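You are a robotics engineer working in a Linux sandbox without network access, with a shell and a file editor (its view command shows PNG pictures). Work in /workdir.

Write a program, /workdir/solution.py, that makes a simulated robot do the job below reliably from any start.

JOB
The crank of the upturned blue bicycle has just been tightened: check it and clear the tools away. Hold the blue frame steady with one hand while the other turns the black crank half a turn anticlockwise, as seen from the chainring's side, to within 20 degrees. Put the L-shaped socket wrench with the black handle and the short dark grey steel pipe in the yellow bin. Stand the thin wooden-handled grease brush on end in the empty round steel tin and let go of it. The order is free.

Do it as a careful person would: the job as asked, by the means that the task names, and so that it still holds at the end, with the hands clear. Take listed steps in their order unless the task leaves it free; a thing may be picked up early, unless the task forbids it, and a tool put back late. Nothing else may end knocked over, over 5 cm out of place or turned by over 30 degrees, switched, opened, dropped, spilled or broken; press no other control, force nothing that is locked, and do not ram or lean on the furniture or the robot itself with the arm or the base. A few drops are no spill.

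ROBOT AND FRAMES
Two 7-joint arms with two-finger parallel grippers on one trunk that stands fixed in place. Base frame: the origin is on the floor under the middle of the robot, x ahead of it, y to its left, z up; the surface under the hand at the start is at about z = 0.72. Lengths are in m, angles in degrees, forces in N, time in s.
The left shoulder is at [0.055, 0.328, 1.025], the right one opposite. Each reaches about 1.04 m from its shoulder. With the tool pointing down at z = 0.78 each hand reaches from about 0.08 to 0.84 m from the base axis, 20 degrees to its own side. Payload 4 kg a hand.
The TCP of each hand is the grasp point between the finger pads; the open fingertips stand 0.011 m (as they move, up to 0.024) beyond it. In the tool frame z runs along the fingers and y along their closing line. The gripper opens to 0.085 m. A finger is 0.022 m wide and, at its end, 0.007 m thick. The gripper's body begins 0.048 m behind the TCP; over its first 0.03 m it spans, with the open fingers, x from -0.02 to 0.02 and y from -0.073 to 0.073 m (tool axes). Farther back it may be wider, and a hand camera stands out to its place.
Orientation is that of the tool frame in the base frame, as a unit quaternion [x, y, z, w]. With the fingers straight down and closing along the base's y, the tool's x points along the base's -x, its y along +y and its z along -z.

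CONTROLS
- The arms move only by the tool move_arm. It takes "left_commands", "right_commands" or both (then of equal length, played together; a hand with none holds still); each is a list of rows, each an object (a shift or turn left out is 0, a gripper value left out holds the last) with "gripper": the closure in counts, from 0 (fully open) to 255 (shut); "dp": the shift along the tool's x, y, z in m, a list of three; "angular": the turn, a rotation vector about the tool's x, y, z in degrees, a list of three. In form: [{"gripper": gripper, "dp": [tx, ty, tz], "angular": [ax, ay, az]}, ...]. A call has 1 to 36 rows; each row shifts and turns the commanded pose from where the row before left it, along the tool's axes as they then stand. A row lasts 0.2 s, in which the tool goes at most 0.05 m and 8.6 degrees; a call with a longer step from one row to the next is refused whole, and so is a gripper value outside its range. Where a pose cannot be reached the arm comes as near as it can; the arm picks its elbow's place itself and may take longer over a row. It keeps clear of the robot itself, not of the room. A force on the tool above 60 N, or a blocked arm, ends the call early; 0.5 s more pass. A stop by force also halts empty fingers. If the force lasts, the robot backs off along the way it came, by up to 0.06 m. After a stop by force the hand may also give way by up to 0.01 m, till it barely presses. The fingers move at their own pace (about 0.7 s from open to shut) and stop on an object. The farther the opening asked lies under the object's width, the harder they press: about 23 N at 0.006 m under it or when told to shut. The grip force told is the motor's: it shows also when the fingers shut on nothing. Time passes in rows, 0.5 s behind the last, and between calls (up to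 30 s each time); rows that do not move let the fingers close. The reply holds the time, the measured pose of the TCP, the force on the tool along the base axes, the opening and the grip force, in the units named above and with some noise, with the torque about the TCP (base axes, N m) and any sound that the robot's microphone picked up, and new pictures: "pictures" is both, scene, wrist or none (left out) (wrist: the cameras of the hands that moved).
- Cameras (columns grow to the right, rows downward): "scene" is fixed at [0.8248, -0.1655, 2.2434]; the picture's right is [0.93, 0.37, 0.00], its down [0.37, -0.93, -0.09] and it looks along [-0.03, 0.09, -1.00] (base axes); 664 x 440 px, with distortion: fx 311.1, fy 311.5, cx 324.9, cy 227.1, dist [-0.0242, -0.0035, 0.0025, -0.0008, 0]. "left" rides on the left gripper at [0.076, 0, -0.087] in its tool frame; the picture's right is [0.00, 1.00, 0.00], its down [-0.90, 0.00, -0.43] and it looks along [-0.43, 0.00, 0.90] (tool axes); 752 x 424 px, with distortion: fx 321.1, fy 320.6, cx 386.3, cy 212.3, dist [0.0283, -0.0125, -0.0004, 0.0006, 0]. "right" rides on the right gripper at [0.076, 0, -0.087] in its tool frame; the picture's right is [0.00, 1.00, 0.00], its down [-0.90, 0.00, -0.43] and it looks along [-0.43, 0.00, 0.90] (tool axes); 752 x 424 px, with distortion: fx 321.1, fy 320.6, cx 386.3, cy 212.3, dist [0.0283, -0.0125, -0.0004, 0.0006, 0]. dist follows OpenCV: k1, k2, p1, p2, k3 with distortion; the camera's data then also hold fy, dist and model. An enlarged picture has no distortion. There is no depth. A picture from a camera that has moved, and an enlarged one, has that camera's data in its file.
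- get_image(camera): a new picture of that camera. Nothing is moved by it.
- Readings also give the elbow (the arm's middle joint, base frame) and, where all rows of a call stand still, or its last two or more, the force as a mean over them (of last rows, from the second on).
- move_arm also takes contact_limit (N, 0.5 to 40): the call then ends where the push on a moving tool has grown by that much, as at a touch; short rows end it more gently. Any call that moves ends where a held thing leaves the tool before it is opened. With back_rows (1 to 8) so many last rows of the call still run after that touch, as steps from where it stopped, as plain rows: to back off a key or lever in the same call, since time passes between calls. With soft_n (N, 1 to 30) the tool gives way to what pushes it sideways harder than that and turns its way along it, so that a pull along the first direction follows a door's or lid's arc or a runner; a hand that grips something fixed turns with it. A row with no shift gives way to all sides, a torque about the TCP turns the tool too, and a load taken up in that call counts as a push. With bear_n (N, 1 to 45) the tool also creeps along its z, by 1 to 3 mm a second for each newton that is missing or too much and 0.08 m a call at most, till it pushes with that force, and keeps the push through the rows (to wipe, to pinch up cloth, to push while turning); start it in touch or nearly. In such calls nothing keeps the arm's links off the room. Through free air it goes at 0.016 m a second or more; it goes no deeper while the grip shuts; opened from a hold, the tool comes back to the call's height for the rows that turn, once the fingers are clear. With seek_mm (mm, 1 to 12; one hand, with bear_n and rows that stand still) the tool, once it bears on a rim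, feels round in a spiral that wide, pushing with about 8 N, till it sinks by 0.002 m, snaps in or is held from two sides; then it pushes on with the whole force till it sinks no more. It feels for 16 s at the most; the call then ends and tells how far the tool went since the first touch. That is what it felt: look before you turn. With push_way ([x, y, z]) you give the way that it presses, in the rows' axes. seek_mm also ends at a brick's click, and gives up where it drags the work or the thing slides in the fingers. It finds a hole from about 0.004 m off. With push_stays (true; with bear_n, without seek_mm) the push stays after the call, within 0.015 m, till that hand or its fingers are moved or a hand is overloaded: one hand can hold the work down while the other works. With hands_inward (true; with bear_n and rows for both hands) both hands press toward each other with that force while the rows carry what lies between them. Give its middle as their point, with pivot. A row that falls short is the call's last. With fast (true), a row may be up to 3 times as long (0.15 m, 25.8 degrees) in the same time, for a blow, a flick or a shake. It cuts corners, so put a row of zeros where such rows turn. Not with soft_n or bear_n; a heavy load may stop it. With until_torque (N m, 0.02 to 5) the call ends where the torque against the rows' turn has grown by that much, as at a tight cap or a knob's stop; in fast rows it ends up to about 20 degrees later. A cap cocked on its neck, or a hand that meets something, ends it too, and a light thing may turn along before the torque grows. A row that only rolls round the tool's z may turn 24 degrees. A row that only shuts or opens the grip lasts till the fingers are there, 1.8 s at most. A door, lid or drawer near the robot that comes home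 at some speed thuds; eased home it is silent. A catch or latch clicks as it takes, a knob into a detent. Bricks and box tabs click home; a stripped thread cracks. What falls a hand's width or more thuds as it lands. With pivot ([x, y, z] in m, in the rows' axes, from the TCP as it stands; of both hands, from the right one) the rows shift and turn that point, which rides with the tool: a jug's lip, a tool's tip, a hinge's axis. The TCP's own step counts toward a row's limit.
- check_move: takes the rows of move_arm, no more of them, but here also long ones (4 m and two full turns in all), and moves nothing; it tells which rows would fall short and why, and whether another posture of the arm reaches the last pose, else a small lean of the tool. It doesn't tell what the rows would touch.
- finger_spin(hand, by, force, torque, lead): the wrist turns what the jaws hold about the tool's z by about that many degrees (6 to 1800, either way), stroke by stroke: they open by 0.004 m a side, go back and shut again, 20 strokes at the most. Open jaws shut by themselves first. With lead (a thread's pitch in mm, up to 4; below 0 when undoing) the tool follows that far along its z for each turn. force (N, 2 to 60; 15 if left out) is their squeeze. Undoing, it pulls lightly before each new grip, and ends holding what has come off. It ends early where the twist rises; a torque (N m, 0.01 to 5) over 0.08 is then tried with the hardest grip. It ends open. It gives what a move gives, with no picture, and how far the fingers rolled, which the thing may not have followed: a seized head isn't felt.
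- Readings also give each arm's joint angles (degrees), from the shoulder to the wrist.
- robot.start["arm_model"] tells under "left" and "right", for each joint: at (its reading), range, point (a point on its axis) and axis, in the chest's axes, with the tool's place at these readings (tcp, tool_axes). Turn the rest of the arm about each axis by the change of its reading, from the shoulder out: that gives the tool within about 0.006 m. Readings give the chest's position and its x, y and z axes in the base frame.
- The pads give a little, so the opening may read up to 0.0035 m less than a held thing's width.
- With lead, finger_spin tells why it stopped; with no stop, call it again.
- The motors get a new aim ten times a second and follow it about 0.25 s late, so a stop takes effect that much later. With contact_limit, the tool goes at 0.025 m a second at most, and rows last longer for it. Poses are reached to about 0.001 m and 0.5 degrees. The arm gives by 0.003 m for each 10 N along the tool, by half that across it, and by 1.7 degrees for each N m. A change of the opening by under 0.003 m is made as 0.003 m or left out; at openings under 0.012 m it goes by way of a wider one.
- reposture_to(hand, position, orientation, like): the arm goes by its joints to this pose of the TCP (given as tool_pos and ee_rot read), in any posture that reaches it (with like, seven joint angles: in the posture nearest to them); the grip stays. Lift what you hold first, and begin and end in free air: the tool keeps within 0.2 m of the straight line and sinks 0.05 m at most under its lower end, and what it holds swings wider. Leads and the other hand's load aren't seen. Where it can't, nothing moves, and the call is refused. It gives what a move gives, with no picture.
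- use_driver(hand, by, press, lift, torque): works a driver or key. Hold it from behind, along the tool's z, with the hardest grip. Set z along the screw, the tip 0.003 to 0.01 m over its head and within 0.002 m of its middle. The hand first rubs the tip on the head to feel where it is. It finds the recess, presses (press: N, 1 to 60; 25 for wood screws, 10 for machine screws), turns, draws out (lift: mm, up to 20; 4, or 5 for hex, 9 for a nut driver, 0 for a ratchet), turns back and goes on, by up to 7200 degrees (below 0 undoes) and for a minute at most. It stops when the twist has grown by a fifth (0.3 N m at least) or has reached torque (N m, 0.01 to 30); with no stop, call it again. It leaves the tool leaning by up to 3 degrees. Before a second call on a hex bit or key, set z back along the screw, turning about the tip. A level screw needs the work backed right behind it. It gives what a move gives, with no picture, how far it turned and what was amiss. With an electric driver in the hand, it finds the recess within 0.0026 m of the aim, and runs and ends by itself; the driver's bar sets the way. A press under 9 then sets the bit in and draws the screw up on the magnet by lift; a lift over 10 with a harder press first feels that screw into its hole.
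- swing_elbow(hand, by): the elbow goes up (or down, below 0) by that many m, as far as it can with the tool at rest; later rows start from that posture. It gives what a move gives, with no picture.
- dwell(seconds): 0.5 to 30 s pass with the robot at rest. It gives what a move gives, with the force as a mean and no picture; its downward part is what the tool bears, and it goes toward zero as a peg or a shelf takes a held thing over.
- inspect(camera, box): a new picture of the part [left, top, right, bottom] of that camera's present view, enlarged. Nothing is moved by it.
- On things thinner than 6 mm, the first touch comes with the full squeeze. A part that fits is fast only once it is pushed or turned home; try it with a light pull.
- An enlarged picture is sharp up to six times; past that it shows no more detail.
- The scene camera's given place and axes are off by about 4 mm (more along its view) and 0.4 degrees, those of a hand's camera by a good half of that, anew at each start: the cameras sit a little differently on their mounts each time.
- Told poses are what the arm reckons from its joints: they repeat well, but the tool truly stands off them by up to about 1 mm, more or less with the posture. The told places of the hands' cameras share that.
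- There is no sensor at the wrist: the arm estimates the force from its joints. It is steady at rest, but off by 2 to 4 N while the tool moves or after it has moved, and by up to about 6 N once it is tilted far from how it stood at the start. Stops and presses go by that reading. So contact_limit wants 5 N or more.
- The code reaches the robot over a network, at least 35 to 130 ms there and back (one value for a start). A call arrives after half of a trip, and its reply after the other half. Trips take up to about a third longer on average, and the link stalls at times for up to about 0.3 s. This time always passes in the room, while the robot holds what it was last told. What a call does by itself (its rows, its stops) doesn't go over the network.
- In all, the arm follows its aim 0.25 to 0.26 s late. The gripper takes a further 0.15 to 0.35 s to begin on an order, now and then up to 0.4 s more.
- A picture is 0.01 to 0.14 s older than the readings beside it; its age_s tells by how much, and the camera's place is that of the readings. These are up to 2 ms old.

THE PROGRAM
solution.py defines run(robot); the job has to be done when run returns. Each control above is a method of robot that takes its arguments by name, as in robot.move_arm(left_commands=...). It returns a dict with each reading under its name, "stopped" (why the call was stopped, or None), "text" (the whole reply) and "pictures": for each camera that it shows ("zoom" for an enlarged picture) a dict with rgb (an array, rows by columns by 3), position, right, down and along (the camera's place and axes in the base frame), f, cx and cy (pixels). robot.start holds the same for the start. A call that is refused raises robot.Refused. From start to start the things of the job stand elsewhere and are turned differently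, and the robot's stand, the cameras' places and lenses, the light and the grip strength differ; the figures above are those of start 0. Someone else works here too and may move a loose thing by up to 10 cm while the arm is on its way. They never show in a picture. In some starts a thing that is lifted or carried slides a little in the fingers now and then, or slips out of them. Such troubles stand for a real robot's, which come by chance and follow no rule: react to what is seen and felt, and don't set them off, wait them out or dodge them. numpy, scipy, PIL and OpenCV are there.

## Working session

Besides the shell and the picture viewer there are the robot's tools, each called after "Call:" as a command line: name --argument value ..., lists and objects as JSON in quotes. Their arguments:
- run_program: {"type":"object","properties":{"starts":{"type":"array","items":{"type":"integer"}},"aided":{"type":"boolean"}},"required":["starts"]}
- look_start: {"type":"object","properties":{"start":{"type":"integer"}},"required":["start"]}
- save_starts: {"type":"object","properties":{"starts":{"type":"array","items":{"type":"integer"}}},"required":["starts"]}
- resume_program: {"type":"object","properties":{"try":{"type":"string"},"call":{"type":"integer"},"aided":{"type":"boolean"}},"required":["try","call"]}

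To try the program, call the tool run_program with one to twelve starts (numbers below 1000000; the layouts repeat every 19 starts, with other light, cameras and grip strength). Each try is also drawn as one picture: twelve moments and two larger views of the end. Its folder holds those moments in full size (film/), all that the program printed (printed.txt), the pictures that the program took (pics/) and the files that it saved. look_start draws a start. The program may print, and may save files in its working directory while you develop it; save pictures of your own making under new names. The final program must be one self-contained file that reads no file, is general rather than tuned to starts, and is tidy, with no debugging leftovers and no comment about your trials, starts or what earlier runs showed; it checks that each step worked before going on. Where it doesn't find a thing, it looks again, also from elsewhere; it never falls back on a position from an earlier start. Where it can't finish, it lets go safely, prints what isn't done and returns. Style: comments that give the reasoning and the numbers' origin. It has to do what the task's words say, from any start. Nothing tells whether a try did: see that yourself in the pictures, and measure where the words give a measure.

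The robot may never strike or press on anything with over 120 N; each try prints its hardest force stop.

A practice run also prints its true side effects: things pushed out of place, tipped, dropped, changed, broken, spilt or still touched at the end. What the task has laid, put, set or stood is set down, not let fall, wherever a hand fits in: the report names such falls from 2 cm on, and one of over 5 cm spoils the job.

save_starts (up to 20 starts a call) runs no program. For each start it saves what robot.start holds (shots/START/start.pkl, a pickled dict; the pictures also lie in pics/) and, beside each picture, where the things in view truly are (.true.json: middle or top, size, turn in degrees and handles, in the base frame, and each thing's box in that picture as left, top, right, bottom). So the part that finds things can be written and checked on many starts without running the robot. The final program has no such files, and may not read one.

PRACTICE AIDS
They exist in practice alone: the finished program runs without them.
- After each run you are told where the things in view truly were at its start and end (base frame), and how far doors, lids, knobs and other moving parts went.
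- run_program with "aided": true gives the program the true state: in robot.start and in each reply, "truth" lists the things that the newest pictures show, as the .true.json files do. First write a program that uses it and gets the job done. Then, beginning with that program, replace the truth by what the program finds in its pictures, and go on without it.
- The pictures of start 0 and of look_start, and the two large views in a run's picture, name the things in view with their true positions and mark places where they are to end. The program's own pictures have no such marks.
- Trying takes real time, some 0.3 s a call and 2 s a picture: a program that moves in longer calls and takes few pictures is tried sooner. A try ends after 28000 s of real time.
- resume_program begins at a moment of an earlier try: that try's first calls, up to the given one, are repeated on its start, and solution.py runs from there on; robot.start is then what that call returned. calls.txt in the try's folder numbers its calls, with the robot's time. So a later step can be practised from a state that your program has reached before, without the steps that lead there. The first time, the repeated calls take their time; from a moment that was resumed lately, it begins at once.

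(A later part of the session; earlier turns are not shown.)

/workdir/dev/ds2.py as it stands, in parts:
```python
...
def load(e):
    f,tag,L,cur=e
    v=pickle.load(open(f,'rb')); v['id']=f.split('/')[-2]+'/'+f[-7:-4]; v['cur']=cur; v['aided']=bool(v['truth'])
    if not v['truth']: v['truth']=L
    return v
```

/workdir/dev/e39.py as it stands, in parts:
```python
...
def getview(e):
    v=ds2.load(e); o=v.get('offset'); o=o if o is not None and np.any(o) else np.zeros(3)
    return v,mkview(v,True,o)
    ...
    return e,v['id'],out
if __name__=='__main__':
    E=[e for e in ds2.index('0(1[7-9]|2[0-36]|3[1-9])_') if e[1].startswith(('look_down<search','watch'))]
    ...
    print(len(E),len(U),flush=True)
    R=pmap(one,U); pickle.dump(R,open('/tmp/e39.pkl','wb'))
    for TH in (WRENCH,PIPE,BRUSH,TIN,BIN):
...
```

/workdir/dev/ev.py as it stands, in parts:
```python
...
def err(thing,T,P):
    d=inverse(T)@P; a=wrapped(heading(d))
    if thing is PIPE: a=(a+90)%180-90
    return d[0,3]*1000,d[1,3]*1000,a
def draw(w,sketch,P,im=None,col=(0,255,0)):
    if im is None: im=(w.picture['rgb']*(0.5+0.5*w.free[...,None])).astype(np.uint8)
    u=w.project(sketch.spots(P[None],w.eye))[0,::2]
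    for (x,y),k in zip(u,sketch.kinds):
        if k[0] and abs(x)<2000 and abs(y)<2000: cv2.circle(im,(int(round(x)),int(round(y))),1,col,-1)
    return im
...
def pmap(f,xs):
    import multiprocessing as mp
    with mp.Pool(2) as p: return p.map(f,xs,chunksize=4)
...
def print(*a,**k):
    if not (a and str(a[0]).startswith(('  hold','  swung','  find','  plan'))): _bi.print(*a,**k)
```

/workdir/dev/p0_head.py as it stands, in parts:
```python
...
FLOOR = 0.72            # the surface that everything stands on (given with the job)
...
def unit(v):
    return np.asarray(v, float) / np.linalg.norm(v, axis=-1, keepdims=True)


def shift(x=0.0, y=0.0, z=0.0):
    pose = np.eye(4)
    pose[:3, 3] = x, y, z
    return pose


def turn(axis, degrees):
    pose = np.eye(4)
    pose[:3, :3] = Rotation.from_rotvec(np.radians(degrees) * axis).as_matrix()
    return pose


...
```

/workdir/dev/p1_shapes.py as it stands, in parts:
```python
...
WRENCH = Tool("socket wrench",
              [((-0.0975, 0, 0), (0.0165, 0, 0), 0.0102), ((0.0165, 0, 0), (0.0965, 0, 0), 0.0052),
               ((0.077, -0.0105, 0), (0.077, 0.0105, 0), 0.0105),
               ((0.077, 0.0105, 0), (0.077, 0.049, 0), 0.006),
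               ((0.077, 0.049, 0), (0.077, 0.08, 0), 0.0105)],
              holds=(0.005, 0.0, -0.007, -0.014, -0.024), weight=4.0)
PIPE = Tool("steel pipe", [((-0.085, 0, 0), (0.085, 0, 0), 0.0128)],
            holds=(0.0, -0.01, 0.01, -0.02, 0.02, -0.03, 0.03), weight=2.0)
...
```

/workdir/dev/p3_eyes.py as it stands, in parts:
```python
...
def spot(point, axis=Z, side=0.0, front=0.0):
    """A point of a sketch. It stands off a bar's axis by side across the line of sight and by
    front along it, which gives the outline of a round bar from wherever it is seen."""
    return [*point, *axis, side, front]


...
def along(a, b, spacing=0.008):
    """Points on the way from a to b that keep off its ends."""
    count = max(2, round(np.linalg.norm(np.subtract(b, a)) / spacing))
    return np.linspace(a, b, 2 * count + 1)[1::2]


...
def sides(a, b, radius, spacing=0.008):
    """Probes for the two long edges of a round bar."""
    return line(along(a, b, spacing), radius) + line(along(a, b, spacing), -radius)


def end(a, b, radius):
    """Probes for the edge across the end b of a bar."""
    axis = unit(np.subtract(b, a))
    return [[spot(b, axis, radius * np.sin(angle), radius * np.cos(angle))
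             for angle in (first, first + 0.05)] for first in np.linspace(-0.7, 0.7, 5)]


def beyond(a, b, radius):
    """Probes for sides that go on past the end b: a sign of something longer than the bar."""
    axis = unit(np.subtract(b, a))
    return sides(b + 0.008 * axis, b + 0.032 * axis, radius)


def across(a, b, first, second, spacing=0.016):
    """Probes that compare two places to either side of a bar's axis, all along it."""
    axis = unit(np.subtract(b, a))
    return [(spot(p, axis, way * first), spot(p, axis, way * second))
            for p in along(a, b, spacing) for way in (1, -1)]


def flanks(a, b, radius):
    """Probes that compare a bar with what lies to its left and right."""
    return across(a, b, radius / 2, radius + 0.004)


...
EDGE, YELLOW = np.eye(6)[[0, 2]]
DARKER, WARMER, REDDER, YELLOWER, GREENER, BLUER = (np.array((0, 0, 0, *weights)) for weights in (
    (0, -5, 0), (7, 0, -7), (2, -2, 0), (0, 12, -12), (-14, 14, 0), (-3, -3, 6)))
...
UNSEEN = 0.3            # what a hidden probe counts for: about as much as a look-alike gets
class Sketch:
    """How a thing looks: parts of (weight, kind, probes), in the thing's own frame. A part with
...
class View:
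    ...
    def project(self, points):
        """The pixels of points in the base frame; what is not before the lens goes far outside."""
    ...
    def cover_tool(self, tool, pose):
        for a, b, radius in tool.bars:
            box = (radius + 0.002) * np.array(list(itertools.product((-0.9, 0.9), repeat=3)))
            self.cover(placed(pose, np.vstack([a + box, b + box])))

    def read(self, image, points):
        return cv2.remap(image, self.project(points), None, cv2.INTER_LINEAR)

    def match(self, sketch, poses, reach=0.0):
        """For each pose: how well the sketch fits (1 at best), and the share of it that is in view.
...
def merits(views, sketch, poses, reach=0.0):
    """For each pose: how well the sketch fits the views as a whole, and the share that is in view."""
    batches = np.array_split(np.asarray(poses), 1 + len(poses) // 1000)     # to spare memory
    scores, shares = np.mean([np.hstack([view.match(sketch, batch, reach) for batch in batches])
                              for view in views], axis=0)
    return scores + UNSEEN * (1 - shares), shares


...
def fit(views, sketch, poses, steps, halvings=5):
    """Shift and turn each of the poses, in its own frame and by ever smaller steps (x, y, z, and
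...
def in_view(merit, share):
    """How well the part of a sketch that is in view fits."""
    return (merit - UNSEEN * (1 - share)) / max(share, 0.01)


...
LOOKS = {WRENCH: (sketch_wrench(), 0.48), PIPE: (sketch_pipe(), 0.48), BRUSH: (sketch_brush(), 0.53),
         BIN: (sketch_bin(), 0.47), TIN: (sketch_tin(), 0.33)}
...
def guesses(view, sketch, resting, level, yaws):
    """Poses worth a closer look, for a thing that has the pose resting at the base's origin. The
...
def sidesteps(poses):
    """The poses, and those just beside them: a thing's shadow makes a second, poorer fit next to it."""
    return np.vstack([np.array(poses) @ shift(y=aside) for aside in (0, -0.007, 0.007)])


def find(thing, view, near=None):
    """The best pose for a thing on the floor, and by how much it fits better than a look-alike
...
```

View /workdir/v/show.png

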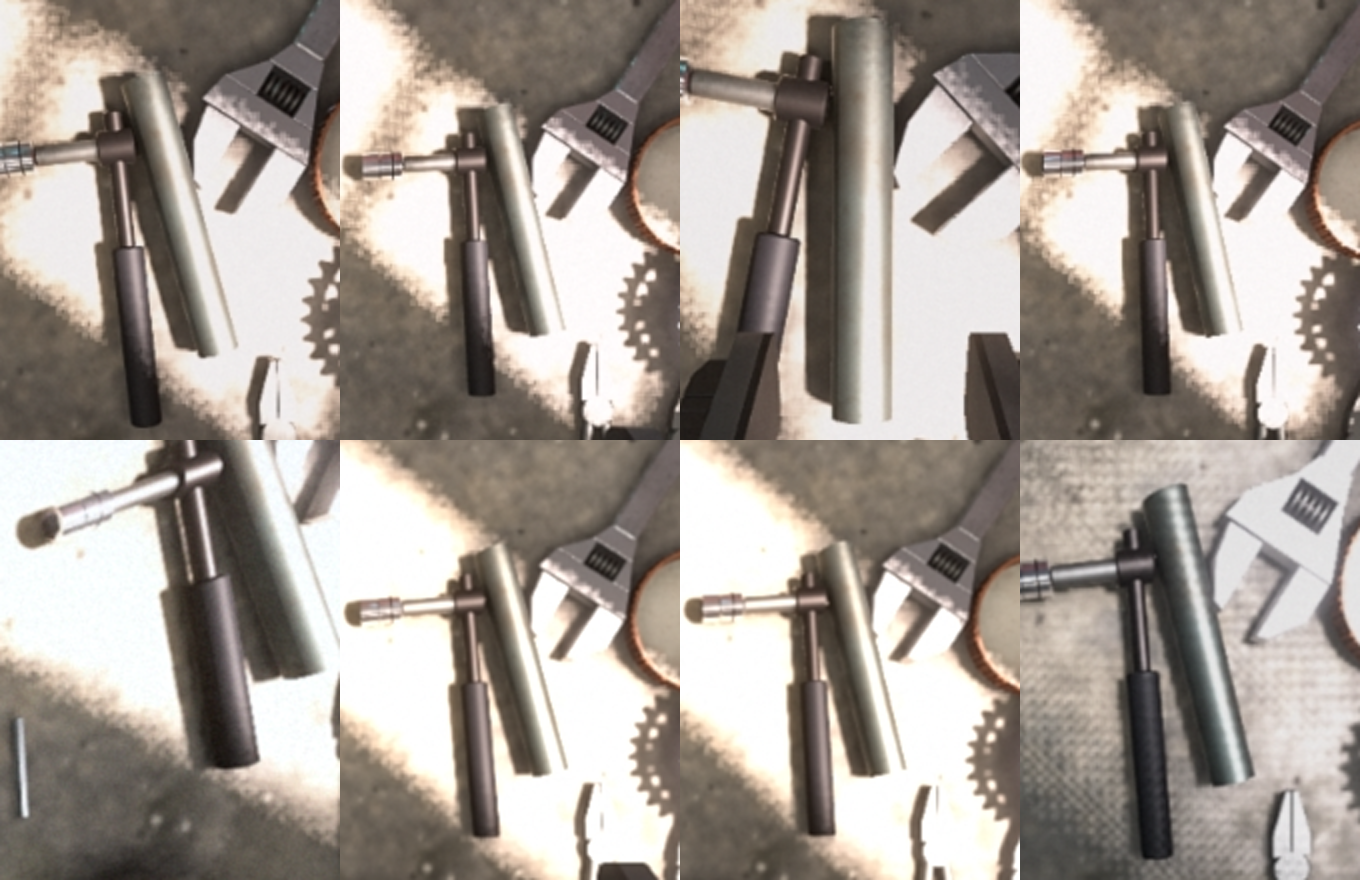

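```bash
cd /workdir/dev; cat > learn.py <<'E'
from e39 import *
import os
from scipy.optimize import linprog
import scipy.sparse as sp
def rungs(a,b,radius,spacing=0.008):
    axis=unit(np.subtract(b,a))
    return [(spot(p,axis,s*radius),spot(p,axis,s*radius+0.001)) for p in along(a,b,spacing) for s in (-0.5,0,0.5)]
def steps_(a,b,radius,d=0.008):
    axis=unit(np.subtract(b,a)); ps=along(a,b,d)
    pr=[(spot(p,axis,s*radius),spot(q,axis,s*radius)) for p,q in zip(ps,ps[1:]) for s in (-0.5,0.5)]
    return pr+[(y,x) for x,y in pr]
def over(a,b,radius):
    axis=unit(np.subtract(b,a))
    return [(spot(b-0.008*axis,axis,s*radius),spot(b+0.01*axis,axis,s*radius)) for s in (-0.6,0,0.6)]
def parts(TH):
    if TH is PIPE:
        (a,b,r),=PIPE.bars
        return dict(sides=(4,EDGE,sides(a,b,r)),ends=(2,EDGE,end(a,b,r)+end(b,a,r)),dark=(1,DARKER,across(a,b,r-0.002,r+0.002)),
          round=(1,DARKER,across(a,b,r-0.002,0.002)),green=(2,GREENER,flanks(a,b,r)),beyond=(-2,EDGE,beyond(a,b,r)+beyond(b,a,r)),
          green2=(1e-9,2*GREENER,flanks(a,b,r)),green0=(1e-9,2*GREENER,across(a,b,0.004,r+0.01)),greenend=(1e-9,2*GREENER,over(a,b,r)+over(b,a,r)),darkend=(1e-9,DARKER,over(a,b,r)+over(b,a,r)),
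          rungs=(-1e-9,EDGE,rungs(a,b,r)),inner=(-1e-9,EDGE,sides(a,b,0.002)+sides(a,b,0.006)),yellow=(-1e-9,YELLOW,across(a,b,0.004,0)),
          red=(-1e-9,REDDER,flanks(a,b,r)),red7=(-1e-9,-GREENER,flanks(a,b,r)),blue=(-1e-9,2*BLUER,flanks(a,b,r)),warm=(-1e-9,WARMER,flanks(a,b,r)),steps=(-1e-9,DARKER,steps_(a,b,r)),
          round2=(1e-9,DARKER,across(a,b,0.008,0.0)),yel=(-1e-9,YELLOWER,flanks(a,b,r)))
    if TH is WRENCH:
        (butt,neck,r),(_,_,thin),hd,shank,socket=WRENCH.bars
        handle,shaft=(neck,butt,r),(neck,(0.066,0,0),thin)
        head=[(spot((x,0.006,0.005)),spot((x,0.016,0.005))) for x in (0.075,0.079)]
        shoulder=[(spot((0.012,y,0)),spot((0.021,y,0))) for y in (-0.008,0.008)]
        return dict(handle=(2.5,EDGE,sides(*handle)),shaft=(1.5,EDGE,sides(*shaft)),shank=(1.5,EDGE,sides(*shank)),socket=(1,EDGE,sides(*socket)),
          hend=(0.6,EDGE,end(*handle)),send=(0.4,EDGE,end(*socket)),dark=(1.5,DARKER/2,flanks(*handle)+flanks(*shaft)),head=(1,DARKER,head),
          blue=(1.5,2*BLUER,flanks(*handle)),bluemid=(-1,2*BLUER,across(neck,butt,0,0.007)),beyond=(-1,EDGE,beyond(*handle)),wide=(-1,EDGE,sides(*shaft[:2],r)),yellow=(-2,YELLOW,across(neck,butt,0.003,0)),
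          neck=(1e-9,EDGE,end(butt,neck,r)),shoulder=(1e-9,DARKER,shoulder),hdark=(1e-9,DARKER,flanks(*handle)),enddark=(1e-9,DARKER,over(*handle)),
          rungs=(-1e-9,EDGE,rungs(*handle)),inner=(-1e-9,EDGE,sides(neck,butt,0.001)+sides(neck,butt,0.005)),steps=(-1e-9,DARKER,steps_(*handle)),
          shine=(1e-9,DARKER,across(*shaft[:2],0.004,0,0.008)),kshine=(1e-9,DARKER,across(*shank[:2],0.005,0,0.008)),hshine=(1e-9,DARKER,across(neck,butt,0.008,0)),
          sbeyond=(-1e-9,EDGE,beyond(*socket)),warm=(-1e-9,WARMER,flanks(*handle)),green=(-1e-9,GREENER,flanks(*handle)),
          shankbright=(1e-9,DARKER,[(spot((x,0,0.008)),spot((0.077,y,0.005))) for x in (-0.07,-0.04,-0.01) for y in (0.025,0.04,0.065)]),
          hsides=(1e-9,EDGE,sides(*hd,0.005)),krungs=(-1e-9,EDGE,rungs(*shank)+rungs(*shaft)))
def sketch(TH,W=None):
    P=parts(TH)
    return Sketch(*[(p[0] if W is None else W[k],*p[1:]) for k,p in P.items() if (abs(p[0])>1e-6 if W is None else abs(W.get(k,0))>1e-6)])
def vec(w,sup,P):
    w.match(sup,P[None]); mk=w.marks[0]; sn=w.seen[0]; n=sup.part.max()+1
    return np.bincount(sup.part,mk*sn,n)/np.bincount(sup.part), np.bincount(sup.part,sn,n)/np.bincount(sup.part)
def mine(a):
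    e,i,o=a; TH,sk,sup=CUR; t=o[str(TH)]; v,w=getview(e); out=[]; st=np.array((0.004,0.004,0,0,0,3))
    if t is not None and t[2]>0.15:
        P,m,s=fit([w],sk,sidesteps([t[0]]),st/2,4); er=err(TH,t[0],P)
        out.append((1,i,t[3],float(s),vec(w,sup,P if np.hypot(*er[:2])<5 else t[0]),np.round(er,1),e[1]))
    if t is not None: w.cover_tool(TH,t[0])
    resting=shift(z=FLOOR+TH.radius)
    poses=[p for su in ((0,180) if TH is WRENCH else (0,)) for p in guesses(w,sk,resting@turn(X,su),0,range(0,180 if TH is PIPE else 360,5))]
    if poses:
        poses=sidesteps(poses); m,s=merits([w],sk,poses,0.004); order=np.argsort(-m)
        for grp in (order[s[order]>0.88],order[s[order]<=0.88]):
            for n in range(2):
                if not len(grp): break
                close=np.linalg.norm(poses[grp,:2,3]-poses[grp[0],:2,3],axis=1)<0.05
                P,mm,ss=fit([w],sk,poses[grp[close][:8]],st); grp=grp[~close]
                out.append((0,i,P[:2,3].round(2).tolist(),float(ss),vec(w,sup,P),None,e[1]))
    return out
def worth(W,names,S,V):
    w=np.array([W.get(k,0) for k in names]); w=w/w[w>0].sum(); sh=V@np.abs(w)/np.abs(w).sum(); m=S@w
    return m/np.maximum(sh,0.01),m+UNSEEN*(1-sh),sh
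def report(TH,W,D):
    names=list(parts(TH)); S=np.array([d[4][0] for d in D]); V=np.array([d[4][1] for d in D]); iv,me,sh=worth(W,names,S,V); y=np.array([d[0] for d in D])
    def top(mask,val,sign,n=5):
        k=np.flatnonzero(mask); k=k[np.argsort(sign*val[k])][:n]; return ' '.join('%.2f:%s%s'%(val[j],D[j][1][2:].replace('_start','_'),'' if y[j] else D[j][2]) for j in k)
    T=(y==1)&(sh>0.85); print(' true',T.sum(),np.percentile(iv[T],[2,5,25,50]).round(2),top(T,iv,1))
    B=T&np.array([d[2]=='bin' for d in D]); print(' in bin',B.sum(),top(B,iv,1,3))
    Wt=(y==1)&np.array([d[6].startswith('watch') for d in D])&(sh>0.3); print(' watch',top(Wt,iv,1))
    print(' false',top((y==0)&(sh>0.85),iv,-1)); print(' false part',top((y==0)&(sh<=0.85),me,-1))
def solve(TH,D,use=None,low={},gap=0.1,l1=0.002,maxneg=0.6):
    P=parts(TH); names=list(P); sg=np.sign([P[k][0] for k in names]); n=len(names)
    D=[d for d in D if d[3]>0.85]; M=np.array([d[4][0]/np.maximum(d[4][1],0.3) for d in D])*sg; y=np.array([d[0] for d in D])*2-1; N=len(D)
    # y*(M w - th) >= gap - slack
    A=sp.hstack([sp.csr_matrix(-y[:,None]*M),sp.csr_matrix(y[:,None].astype(float)),-sp.eye(N)])
    c=np.r_[np.where(sg<0,l1*N*0.1,0),0,np.ones(N)]
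    bounds=[(low.get(k,0),(maxneg if s<0 else 1) if use is None or k in use else 0) for k,s in zip(names,sg)]+[(None,None)]+[(0,None)]*N
    r=linprog(c,A_ub=A,b_ub=-gap*np.ones(N),A_eq=np.r_[sg>0,0,np.zeros(N)][None],b_eq=[1],bounds=bounds)
    return {k:round(float(10*x*s),1) for k,x,s in zip(names,r.x,sg) if x>0.005},r.x[n],r.fun
if __name__=='__main__':
    TH={'w':WRENCH,'p':PIPE}[sys.argv[1]]; W=eval(sys.argv[3]) if len(sys.argv)>3 else {k:p[0] for k,p in parts(TH).items()}
    CUR=TH,sketch(TH,W),sketch(TH,{k:np.sign(p[0]) for k,p in parts(TH).items()})
    R=[r for r in pickle.load(open('/tmp/e39.pkl','rb')) if str(TH) in r[2]]
    D=sum(pmap(mine,R),[]); pickle.dump(D,open('/tmp/learn_%s%s.pkl'%(sys.argv[1],sys.argv[2]),'wb')); report(TH,W,D)
    E=np.abs([d[5] for d in D if d[0] and d[3]>0.5]); print(' moved',np.percentile(E,[50,95,100],axis=0).round(1).tolist())
E
time python3 learn.py p 0 | cut -c1-300
```

```text
 true 289 [0.42 0.46 0.62 0.67] 0.33:3_1003/069 0.36:1_2015/003 0.37:1_2015/012 0.38:1_2015/016 0.41:1_2016/012
 in bin 57 0.55:3_1008/039 0.55:0_95/040 0.58:3_1008/066
 watch 0.43:1_2015/013 0.46:1_2016/013 0.48:6_1012/067 0.48:1_2015/014 0.49:1_2016/014
 false 0.49:3_1003/073[0.42, 0.38] 0.46:1_69/020[0.67, -0.31] 0.45:1_2016/001[0.2, 0.35] 0.44:2_1003/032[0.42, 0.37] 0.44:3_1009/007[0.2, 0.36]
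 false part 0.48:1_2006/011[0.63, -0.27] 0.48:1_2013/013[0.63, -0.27] 0.47:3_1009/020[0.39, 0.37] 0.47:7_2/024[0.39, 0.37] 0.47:1_2013/011[0.63, -0.27]
 moved [[0.0, 0.0, 0.0], [0.2, 0.1, 0.0], [0.8, 7.3, 9.0]]
real	5m0.764s
user	9m26.583s
sys	0m24.825s
```

```bash
cd /workdir/dev; cat > l2.py <<'E'
from learn import *
import glob
TH={'w':WRENCH,'p':PIPE}[sys.argv[1]]
D=sum([pickle.load(open(f,'rb')) for f in sorted(glob.glob('/tmp/learn_%s*.pkl'%sys.argv[1]))],[])
low={'sides':0.25,'ends':0.1,'beyond':0.1} if TH is PIPE else {'handle':0.15,'shaft':0.07,'shank':0.07,'socket':0.04,'hend':0.03}
for arg in sys.argv[2:]:
    a=eval(arg)
    if isinstance(a,dict): W=a
    else:
        W,th,f=solve(TH,D,a[1],low,gap=a[0]); print('th %.2f loss %.2f'%(th,f))
    print(W); report(TH,W,D)
E
python3 l2.py p '(0.1,None)' '(0.15,None)' | cut -c1-260
```

```text
th 0.40 loss 1.75
{'sides': 2.7, 'ends': 2.6, 'dark': 0.2, 'round': 3.0, 'green': 1.0, 'beyond': -1.0, 'darkend': 0.5, 'yellow': -1.0, 'steps': -6.0, 'yel': -0.8}
 true 330 [0.43 0.48 0.58 0.64] 0.20:3_1003/035 0.21:3_1003/069 0.36:6_1012/033 0.39:0_95/040 0.41:1_2015/014
 in bin 57 0.39:0_95/040 0.45:3_1008/039 0.47:0_88/034
 watch 0.41:1_2015/014 0.42:9_61/011 0.43:1_2016/014 0.46:6_1012/068 0.48:9_61/017
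 false 0.44:1_2006/011[0.63, -0.27] 0.42:1_2013/011[0.63, -0.27] 0.37:1_74/011[0.63, -0.27] 0.37:1_2007/011[0.68, -0.32] 0.35:1_2016/016[0.75, -0.22]
 false part 0.44:0_76/022[0.75, -0.16] 0.43:2_1005/021[0.38, 0.37] 0.43:2_1001/024[0.34, 0.04] 0.43:1_2013/007[0.7, -0.46] 0.43:9_28/021[0.64, 0.59]
th 0.42 loss 5.35
{'sides': 2.5, 'ends': 2.2, 'round': 4.2, 'green': 0.6, 'beyond': -3.5, 'darkend': 0.5, 'yellow': -0.9, 'steps': -6.0, 'yel': -3.8}
 true 297 [0.44 0.49 0.61 0.68] 0.12:3_1003/069 0.32:0_95/040 0.42:0_88/034 0.42:1_2015/016 0.43:6_1012/063
 in bin 57 0.32:0_95/040 0.42:0_88/034 0.44:1_88/045
 watch 0.44:1_2015/014 0.44:9_61/011 0.45:6_1012/068 0.46:1_2016/014 0.50:3_1003/082
 false 0.46:1_2006/011[0.63, -0.27] 0.42:1_2013/011[0.63, -0.27] 0.40:1_2010/011[0.63, -0.27] 0.39:1_74/011[0.63, -0.27] 0.38:1_88/031[0.32, 0.71]
 false part 0.49:0_76/022[0.75, -0.16] 0.48:0_76/022[0.75, -0.16] 0.46:9_36/010[0.69, -0.48] 0.44:1_2013/007[0.7, -0.46] 0.44:9_28/021[0.64, 0.59]
```

```bash
cd /workdir/dev; cat > e41.py <<'E'
from learn import *
R={i:(e,o) for e,i,o in pickle.load(open('/tmp/e39.pkl','rb'))}
TH={'w':WRENCH,'p':PIPE}[sys.argv[1]]; W=eval(sys.argv[2]); sk=sketch(TH,W); LOOKS[TH]=(sk,0.4); ims=[]; names=list(parts(TH)); sup=sketch(TH,{k:np.sign(p[0]) for k,p in parts(TH).items()})
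for i in sys.argv[3:]:
    i=next(k for k in R if k.endswith(i)); e,o=R[i]; v,w=getview(e)
    if o[str(TH)]: w.cover_tool(TH,o[str(TH)][0])
    find.dbg=[]; find(TH,w); P,m,s=find.dbg[0]; S,V=vec(w,sup,P)
    print(i,P[:2,3].round(2),round(in_view(m,s),2),round(s,2),' '.join('%s %.2f'%(k,a/max(b,.01)) for k,a,b in zip(names,S,V)))
    c=w.project(P[None,:3,3][None])[0,0]; x0=int(np.clip(c[0]-85,0,752-170)); y0=int(np.clip(c[1]-90,0,424-180))
    ims.append(cv2.resize(np.ascontiguousarray(draw(w,sk,P)[y0:y0+180,x0:x0+170,::-1]),None,fx=2,fy=2,interpolation=cv2.INTER_CUBIC))
while len(ims)%4: ims.append(ims[0]*0)
cv2.imwrite('/workdir/v/show.png',np.vstack([np.hstack(ims[i:i+4]) for i in range(0,len(ims),4)]))
E
python3 e41.py p "{'sides': 2.7, 'ends': 2.6, 'dark': 0.2, 'round': 3.0, 'green': 1.0, 'beyond': -1.0, 'darkend': 0.5, 'yellow': -1.0, 'steps': -6.0, 'yel': -0.8}" 2006/011 2013/011 2007/011 2013/007 | cut -c1-330
```

```text
031_start2006/011 [ 0.63 -0.27] 0.44 0.87 sides 0.45 ends 0.39 dark 0.48 round 0.82 green 0.42 beyond 0.04 green2 0.65 green0 0.49 greenend 0.59 darkend 0.93 rungs 0.00 inner 0.09 yellow 0.00 red 0.00 red7 0.00 blue 0.31 warm 0.01 steps 0.17 round2 0.37 yel 0.11
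031_start2013/011 [ 0.63 -0.27] 0.42 0.88 sides 0.44 ends 0.33 dark 0.51 round 0.85 green 0.38 beyond 0.01 green2 0.56 green0 0.47 greenend -0.76 darkend 0.96 rungs 0.01 inner 0.10 yellow 0.00 red 0.01 red7 0.04 blue 0.25 warm 0.05 steps 0.17 round2 0.33 yel 0.19
031_start2007/011 [ 0.68 -0.32] 0.38 0.89 sides 0.37 ends 0.32 dark 0.38 round 0.84 green 0.42 beyond 0.04 green2 0.64 green0 0.53 greenend 0.59 darkend 0.66 rungs 0.01 inner 0.14 yellow 0.00 red 0.00 red7 0.02 blue 0.32 warm 0.03 steps 0.18 round2 0.38 yel 0.20
031_start2013/007 [ 0.7  -0.46] 0.49 0.69 sides 0.52 ends 0.80 dark -0.66 round 0.62 green 0.60 beyond 0.11 green2 0.79 green0 0.75 greenend 0.91 darkend -0.91 rungs 0.00 inner 0.05 yellow 0.00 red 0.01 red7 0.04 blue 0.80 warm 0.00 steps 0.05 round2 0.30 yel 0.00
```

View /workdir/v/show.png

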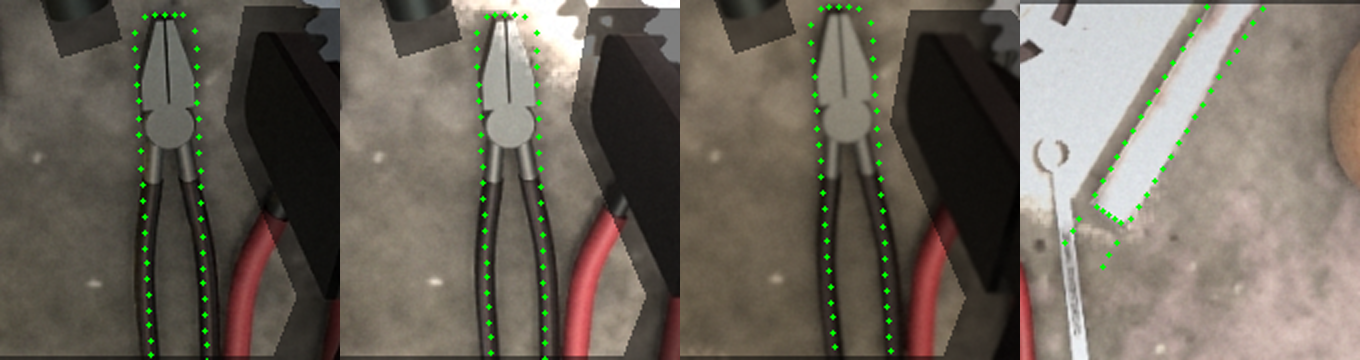

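```bash
cd /workdir/dev; python3 - <<'E'
s=open('learn.py').read()
s=s.replace("vec(w,sup,P if np.hypot(*er[:2])<5 else t[0]),np.round(er,1),e[1]))","vec(w,sup,P if np.hypot(*er[:2])<5 else t[0]),np.round(er,1),e[1],P if np.hypot(*er[:2])<5 else t[0]))")
s=s.replace("vec(w,sup,P),None,e[1]))","vec(w,sup,P),None,e[1],P))")
s=s.replace("""yel=(-1e-9,YELLOWER,flanks(a,b,r)))""","""yel=(-1e-9,YELLOWER,flanks(a,b,r)),
          steps2=(-1e-9,2*DARKER,steps_(a,b,r)),steps16=(-1e-9,DARKER,steps_(a,b,r,0.016)),steps4=(-1e-9,2*DARKER,steps_(a,b,r,0.004)),stepsw=(-1e-9,DARKER,steps_(a,b,1.5*r)+steps_(a,b,0.5*r)),
          inner3=(-1e-9,EDGE,sides(a,b,0.0)+sides(a,b,0.003)+sides(a,b,0.005)+sides(a,b,0.007)+sides(a,b,0.009)),
          slope=(1e-9,2*DARKER,across(a,b,0.005,0.0)),slope2=(1e-9,2*DARKER,across(a,b,0.009,0.005)),round3=(1e-9,2*DARKER,across(a,b,r-0.003,0.003)),
          greenmid=(1e-9,2*GREENER,across(a,b,0.0,r+0.004)),greenside=(1e-9,2*GREENER,across(a,b,0.009,r+0.004)),
          nogreen=(-1e-9,-2*GREENER,flanks(a,b,r)),hue=(-1e-9,GREENER,steps_(a,b,r,0.016)),hue2=(-1e-9,WARMER,steps_(a,b,r,0.016)))""")
s=s.replace("hsides=(1e-9","steps2=(-1e-9,2*DARKER,steps_(*handle)),steps16=(-1e-9,DARKER,steps_(*handle,0.016)),hsides=(1e-9")
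s+='''
def refresh(a):
    e,ds=a; TH,sup=CUR2; v,w=getview(e); out=[]
    for d in sorted(ds,key=lambda d:-d[0]):
        out.append((*d[:4],vec(w,sup,d[7]),*d[5:]))
    return out
'''
open('learn.py','w').write(s)
E
rm /tmp/learn_p0.pkl; time python3 learn.py p 1 "{'sides': 2.7, 'ends': 2.6, 'round': 3.0, 'green': 1.5, 'beyond': -1.5, 'yellow': -1.0, 'steps2': -3.0}" | cut -c1-260;  python3 l2.py p '(0.1,None)' '(0.15,None)' | cut -c1-260
```

```text
 true 296 [0.47 0.5  0.59 0.64] 0.25:3_1003/069 0.41:0_95/040 0.44:1_2015/003 0.45:1_2015/016 0.46:1_2015/012
 in bin 57 0.41:0_95/040 0.46:3_1008/039 0.47:0_88/034
 watch 0.47:1_2015/014 0.49:1_2016/014 0.50:6_1012/068 0.52:3_1003/082 0.52:9_61/011
 false 0.49:1_2006/011[0.63, -0.27] 0.48:1_88/031[0.32, 0.72] 0.48:1_2013/011[0.63, -0.27] 0.46:1_2007/011[0.68, -0.32] 0.45:1_22/011[0.63, -0.32]
 false part 0.50:1_2013/007[0.7, -0.46] 0.48:1_22/007[0.7, -0.51] 0.47:9_36/010[0.7, -0.49] 0.47:7_4/015[0.95, -0.27] 0.45:1_2013/013[0.63, -0.27]
 moved [[0.1, 0.0, 0.0], [0.4, 0.3, 0.4], [4.7, 8.3, 5.6]]
th 0.32 loss 1.42
{'sides': 3.4, 'ends': 1.8, 'dark': 0.7, 'beyond': -1.6, 'darkend': 0.5, 'steps2': -5.3, 'steps4': -6.0, 'slope2': 2.8, 'greenmid': 0.9}
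 true 340 [0.37 0.41 0.53 0.61] 0.15:3_1003/069 0.28:3_1003/035 0.29:6_1012/033 0.33:2_1003/034 0.33:2_1003/017
 in bin 57 0.40:0_95/040 0.43:3_1008/039 0.45:3_1008/066
 watch 0.33:1_2015/014 0.37:3_1003/082 0.38:9_61/011 0.39:1_2016/014 0.40:1_2013/014
 false 0.27:1_69/009[0.79, -0.54] 0.25:1_2006/011[0.63, -0.27] 0.24:7_2/016[0.63, -0.32] 0.24:2_1003/034[0.74, -0.5] 0.23:1_20/007[0.61, -0.28]
 false part 0.43:7_2/024[0.4, 0.39] 0.40:7_7/015[0.64, 0.59] 0.39:1_2007/001[0.69, 0.54] 0.38:8_12/007[0.69, 0.54] 0.37:0_67/011[0.7, -0.32]
th 0.30 loss 3.80
{'sides': 2.5, 'ends': 1.5, 'dark': 0.9, 'beyond': -2.4, 'darkend': 0.7, 'steps': -6.0, 'yel': -0.3, 'steps4': -6.0, 'stepsw': -5.7, 'slope2': 3.2, 'greenmid': 1.1}
 true 347 [0.3  0.4  0.53 0.61] 0.06:3_1003/069 0.25:2_1003/034 0.26:2_1003/017 0.26:1_2015/014 0.26:3_1003/035
 in bin 57 0.35:0_95/040 0.44:3_1008/039 0.45:3_1008/066
 watch 0.26:1_2015/014 0.27:3_1003/082 0.32:1_2016/014 0.32:9_61/011 0.33:1_2013/014
 false 0.24:1_69/009[0.79, -0.54] 0.21:2_1003/034[0.74, -0.5] 0.19:1_2010/012[0.98, -0.28] 0.18:1_2016/016[0.75, -0.22] 0.18:2_1003/017[0.75, -0.5]
 false part 0.39:7_7/015[0.64, 0.59] 0.38:1_2007/001[0.69, 0.54] 0.38:7_2/024[0.4, 0.39] 0.37:8_12/007[0.69, 0.54] 0.37:3_1008/026[0.89, -0.11]
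real	7m31.119s
user	14m2.964s
sys	0m42.959s
```

```bash
cd /workdir; ls dev | head -100; wc -l dev/p*.py; cat dev/build.sh
```

```text
build.sh
cal.py
cal2.py
cal3.py
ds.py
ds2.py
dv.py
e1.py
e10.py
e11.py
e12.py
e12r.py
e13.py
e14.py
e15.py
e16.py
e17.py
e18.py
e19.py
e2.py
e20.py
e21.py
e22.py
e23.py
e24.py
e25.py
e26.py
e27.py
e28.py
e29.py
e3.py
e30.py
e31.py
e32.py
e33.py
e34.py
e35.py
e36.py
e37.py
e38.py
e39.py
e4.py
e40.py
e41.py
e5.py
e6.py
e7.py
e8.py
e8r.py
e9.py
ev.py
fake.py
inject.py
kin.py
l2.py
learn.py
mont.py
offs.pkl
p0_head.py
p0_head_v3.py
p0_head_v4.py
p1_shapes.py
p1_shapes_v3.py
p1_shapes_v4.py
p2_arm.py
p2_arm_v1.py
p2_arm_v3.py
p2_arm_v4.py
p3_eyes.py
p3_eyes_v1.py
p3_eyes_v3.py
p3_eyes_v4.py
p4_job.py
p4_job_v1.py
p4_job_v2.py
p4_job_v3.py
p4_job_v4.py
rep.py
shim.py
sol_keep.py
t_arm.py
truth_eyes.py
x_hold.py
x_lean.py
x_look.py
x_slip.py
xlib.py
    87 dev/p0_head.py
    77 dev/p0_head_v3.py
    87 dev/p0_head_v4.py
   159 dev/p1_shapes.py
   157 dev/p1_shapes_v3.py
   159 dev/p1_shapes_v4.py
   247 dev/p2_arm.py
   231 dev/p2_arm_v1.py
   243 dev/p2_arm_v3.py
   247 dev/p2_arm_v4.py
   520 dev/p3_eyes.py
   374 dev/p3_eyes_v1.py
   484 dev/p3_eyes_v3.py
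   500 dev/p3_eyes_v4.py
   681 dev/p4_job.py
   363 dev/p4_job_v1.py
   516 dev/p4_job_v2.py
   600 dev/p4_job_v3.py
   622 dev/p4_job_v4.py
  6354 total
#!/bin/sh
cd /workdir
case $1 in
dev) cat dev/p0_head.py dev/p1_shapes.py dev/p3_eyes.py dev/p2_arm.py dev/shim.py dev/p4_job.py > solution.py;;
final) cat dev/p0_head.py dev/p1_shapes.py dev/p3_eyes.py dev/p2_arm.py dev/p4_job.py | grep -v '# DEV$' > solution.py;;
esac
```

```bash
cd /workdir/dev; cat p0_head.py p1_shapes.py
```

```text
"""Check the crank of the upturned bicycle and clear the tools away.

1. The left hand grips the down tube while the right carries the crank arm through half a turn.
2. The socket wrench and the pipe are laid on the floor of the yellow bin.
3. The grease brush is stood in the tin, bristles down and leaning on the rim.

Things are found with the hands' cameras, by fitting sketches of them to the pictures. Every step
begins with a look, and is repeated until that look shows it done: so a tool that has been moved, or
has slipped from the fingers, is simply found and taken again.
"""
import contextlib
import itertools

import cv2
import numpy as np
from scipy.spatial.transform import Rotation

FLOOR = 0.72            # the surface that everything stands on (given with the job)
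X, Y, Z = np.eye(3)


class Trouble(Exception):
    """A step did not work out; the text says what was seen or felt."""


# ---------------------------------------------------------------- geometry
# Poses are 4 x 4 matrices, lengths are in m and angles in degrees.

def unit(v):
    return np.asarray(v, float) / np.linalg.norm(v, axis=-1, keepdims=True)


def shift(x=0.0, y=0.0, z=0.0):
    pose = np.eye(4)
    pose[:3, 3] = x, y, z
    return pose


def turn(axis, degrees):
    pose = np.eye(4)
    pose[:3, :3] = Rotation.from_rotvec(np.radians(degrees) * axis).as_matrix()
    return pose


def aimed(origin, z_axis, y_axis):
    """The pose at origin with this z axis, and its y axis as near y_axis as can be."""
    z = unit(z_axis)
    x = unit(np.cross(y_axis, z))
    pose = shift(*origin)
    pose[:3, :3] = np.column_stack([x, np.cross(z, x), z])
    return pose


def placed(pose, points):
    """Points given in the frame(s) of pose, in the frame that pose is given in."""
    return np.asarray(points) @ np.swapaxes(pose[..., :3, :3], -1, -2) + pose[..., None, :3, 3]


def twist(a, b):
    """The rotation vector (degrees, in a's axes) that turns pose a into pose b."""
    return Rotation.from_matrix(a[:3, :3].T @ b[:3, :3]).as_rotvec(degrees=True)


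def apart(a, b):
    """Distance and angle between two poses."""
    return np.linalg.norm(a[:3, 3] - b[:3, 3]), np.linalg.norm(twist(a, b))


def between(a, b, step, angle):
    """Evenly spaced poses after a up to b, at most step and angle apart."""
    distance, degrees = apart(a, b)
    count = max(1, int(np.ceil(max(distance / step, degrees / angle))))
    way, vector = b[:3, 3] - a[:3, 3], twist(a, b)
    return [shift(*way * k / count) @ a @ turn(vector, k / count) for k in range(1, count + 1)]


def heading(pose):
    """The compass direction of a pose's x axis."""
    return np.degrees(np.arctan2(pose[1, 0], pose[0, 0]))


def wrapped(degrees):
    return (degrees + 180.0) % 360.0 - 180.0


inverse = np.linalg.inv


# ---------------------------------------------------------------- shapes
# The sizes below are those of the things themselves, read off enlarged pictures.
# Where each thing stands is always taken from the cameras.

class Solid:
    """A box with rounded edges; with half sizes of zero it is a rod or a ball."""

    def __init__(self, pose, half, radius=0.0):
        self.back, self.half, self.radius = inverse(pose), np.array(half), radius

    def distance(self, points):
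        over = np.abs(points @ self.back[:3, :3].T + self.back[:3, 3]) - self.half
        return (np.linalg.norm(np.maximum(over, 0), axis=-1)
                + np.minimum(over.max(-1), 0) - self.radius)


def block(pose, low, high):
    low, high = np.array(low), np.array(high)
    return Solid(pose @ shift(*(low + high) / 2), (high - low) / 2)


def rod(pose, a, b, radius):
    """A round bar from a to b (in the frame of pose) with its ends rounded inward."""
    a, b = np.array(a, float), np.array(b, float)
    half = max(np.linalg.norm(b - a) / 2 - radius / 2, 0.0)
    return Solid(pose @ aimed((a + b) / 2, b - a, np.eye(3)[np.abs(b - a).argmin()]),
                 (0, 0, half), radius)


def clearance(poses, balls, solids):
    """For each pose, the least gap between the balls (x, y, z, radius) on it and the solids."""
    centres = placed(np.asarray(poses), balls[:, :3])
    gaps = [solid.distance(centres) - balls[:, 3] for solid in solids]
    return np.min(gaps, axis=(0, -1)) if gaps else np.ones(centres.shape[:-2])


class Tool:
    """A long thing that lies on the floor, as round bars (from, to, radius) in its own frame.

    x runs along the first bar, which is the one to grip; holds are the places along it where
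    the fingers may go, the best one first, and weight tells how much it matters to keep to that.
    """

    def __init__(self, name, bars, holds, weight):
        self.name, self.bars, self.holds, self.weight = name, bars, holds, weight
        self.radius = bars[0][2]
        self.balls = np.array([
            [*point, radius] for a, b, radius in bars
            for point in np.linspace(a + radius / 2 * unit(np.subtract(b, a)),
                                     b - radius / 2 * unit(np.subtract(b, a)),
                                     2 + int(np.linalg.norm(np.subtract(b, a)) / 0.02))])

    def __str__(self):
        return self.name

    def solids(self, pose):
        return [rod(pose, *bar) for bar in self.bars]


# Handle, shaft, then head, shank and socket, which stand off sideways along +y. It balances
# near the handle's inner end.
WRENCH = Tool("socket wrench",
              [((-0.0975, 0, 0), (0.0165, 0, 0), 0.0102), ((0.0165, 0, 0), (0.0965, 0, 0), 0.0052),
               ((0.077, -0.0105, 0), (0.077, 0.0105, 0), 0.0105),
               ((0.077, 0.0105, 0), (0.077, 0.049, 0), 0.006),
               ((0.077, 0.049, 0), (0.077, 0.08, 0), 0.0105)],
              holds=(0.005, 0.0, -0.007, -0.014, -0.024), weight=4.0)
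PIPE = Tool("steel pipe", [((-0.085, 0, 0), (0.085, 0, 0), 0.0128)],
            holds=(0.0, -0.01, 0.01, -0.02, 0.02, -0.03, 0.03), weight=2.0)
# Wooden handle, ferrule and bristles. Held by its upper end, it leaves the fingers well over the
# tin's rim; the last three holds only serve to fetch it out of a corner.
BRUSH = Tool("grease brush",
             [((-0.0835, 0, 0), (0.034, 0, 0), 0.0065), ((0.034, 0, 0), (0.0565, 0, 0), 0.0076),
              ((0.0565, 0, 0), (0.0835, 0, 0), 0.0078)],
             holds=(-0.035, -0.045, -0.025, -0.055, -0.07, 0.0, 0.025, 0.05), weight=0.5)
TOOLS = WRENCH, PIPE, BRUSH

# The bin's frame lies on the floor under its middle, with x toward its low, open front.
BIN, BIN_HALF, BIN_TOP, BIN_LIP, BIN_FLOOR = "yellow bin", (0.1175, 0.075), 0.125, 0.062, 0.003
TIN, TIN_RADIUS, TIN_TOP, TIN_FLOOR = "steel tin", 0.042, 0.075, 0.002


def bin_solids(pose):
    """Side walls, their turned-in front edges, back wall, its ledge, and front lip."""
    (length, width), top = BIN_HALF, BIN_TOP
    return [block(pose, *corners) for corners in (
        ((-length, 0.071, 0), (length, width, top)), ((-length, -width, 0), (length, -0.071, top)),
        ((0.112, 0.061, 0), (length, width, top)), ((0.112, -width, 0), (length, -0.061, top)),
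        ((-length, -width, 0), (-0.112, width, top)),
        ((-length, -width, 0.105), (-0.104, width, top)),
        ((0.111, -width, 0), (length, width, BIN_LIP)))]


def tin_solids(pose):
    return [Solid(pose @ shift(z=0.033), (0, 0, 0.033), TIN_RADIUS + 0.001)]


# The bicycle's frame has its origin in the middle of the crank's spindle, x toward the rear,
# z up and y away from the chainring's side.
BIKE, SPINDLE_HEIGHT = "blue frame", 0.563
DOWN_TUBE = ((-0.09, -0.004, -0.053), (-0.44, -0.012, -0.259), 0.025)
BLUE_TUBES = [
    DOWN_TUBE,
    ((-0.004, 0, -0.09), (-0.01, 0, -0.35), 0.015),                         # seat tube
    ((-0.26, 0, -0.333), (-0.02, 0, -0.267), 0.019),                        # top tube, up to its bend
    ((0.089, -0.047, -0.032), (0.309, -0.052, -0.122), 0.012),              # chain stays
    ((0.091, 0.051, -0.028), (0.308, 0.089, -0.126), 0.012),
    ((0.019, -0.018, -0.263), (0.306, -0.067, -0.131), 0.008),              # seat stays
    ((0.02, 0.037, -0.266), (0.302, 0.087, -0.121), 0.008)]
BIKE_PARTS = [
    ((-0.46, 0, -0.342), (-0.26, 0, -0.33), 0.02),                          # rest of the top tube
    ((-0.46, 0, -0.24), (-0.485, 0, -0.37), 0.025),                         # head tube
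    ((-0.14, 0, -0.52), (0.13, 0, -0.52), 0.065),                           # saddle
    ((-0.012, 0, -0.36), (-0.02, 0, -0.52), 0.016),                         # seat post
    ((0.3, -0.08, -0.11), (0.46, -0.08, -0.11), 0.06),                      # derailleur
    ((-0.5, 0, -0.25), (-0.5, 0, 0.2), 0.1),                                # fork
    ((-0.48, -0.32, -0.52), (-0.48, 0.32, -0.52), 0.07)]                    # handlebar
CRANK_LENGTH, CRANK_OUT = 0.153, 0.072      # spindle to pedal eye; the arm's middle off the frame's
RING_RADIUS, RING_OUT = 0.081, 0.0525


def bike_solids(pose):
    return [rod(pose, *bar) for bar in BLUE_TUBES + BIKE_PARTS]


# The robot's own plate, the columns of its arms and its mast.
ROBOT_STAND = [block(np.eye(4), (-0.11, -0.47, 0.0), (0.175, 0.47, 0.745))] + [
    rod(np.eye(4), (x, y, 0.7), (x, y, top), 0.065)
    for x, y, top in ((0.06, 0.33, 1.1), (0.06, -0.33, 1.1), (-0.06, 0.0, 1.7))]


CAMERA = np.array([0.076, 0.0, -0.087])     # a hand camera's place in the tool's frame


def fingertip(opening):
    """How far the fingertips stand beyond the TCP: they swing on links 0.057 m long, from
    0.024 m when nearly shut to 0.011 m when open."""
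    return 0.024 - 0.057 + np.sqrt(0.057 ** 2 - (opening / 2 - 0.0052) ** 2)


def hand_balls(opening):
    """The hand as balls (x, y, z, radius) in the tool's frame."""
    half, tip = opening / 2, fingertip(opening)
    knuckle = 0.058 + 0.1 * half + 0.004 * (half / 0.0425) ** 2
    balls = [(0, 0, -0.075, 0.025), (0, 0, -0.125, 0.042), (-0.043, 0, -0.1, 0.022),
             (0.081, 0, -0.102, 0.021)]                                     # body and camera
    balls += [(0, 0, z, 0.047) for z in (-0.17, -0.22, -0.27, -0.31)]       # wrist
    for y in (-1, 1):
        balls += [(0.055, 0.028 * y, -0.155, 0.025), (0, 0.02 * y, -0.085, 0.022),
                  (0, y * (half + 0.016), tip - 0.051, 0.013),
                  (0, y * (half + 0.014 + knuckle) / 2, tip - 0.074, 0.011)]
        for x in (-1, 1):
            balls += [(0.0075 * x, y * (half + 0.0035), tip - 0.0035, 0.0035),
                      (0.008 * x, y * knuckle, tip - 0.097, 0.007)]
            balls += [(0.005 * x, y * (half + 0.0065), tip - back, 0.0065)
                      for back in (0.013, 0.024, 0.035)]
    return np.array(balls)
```

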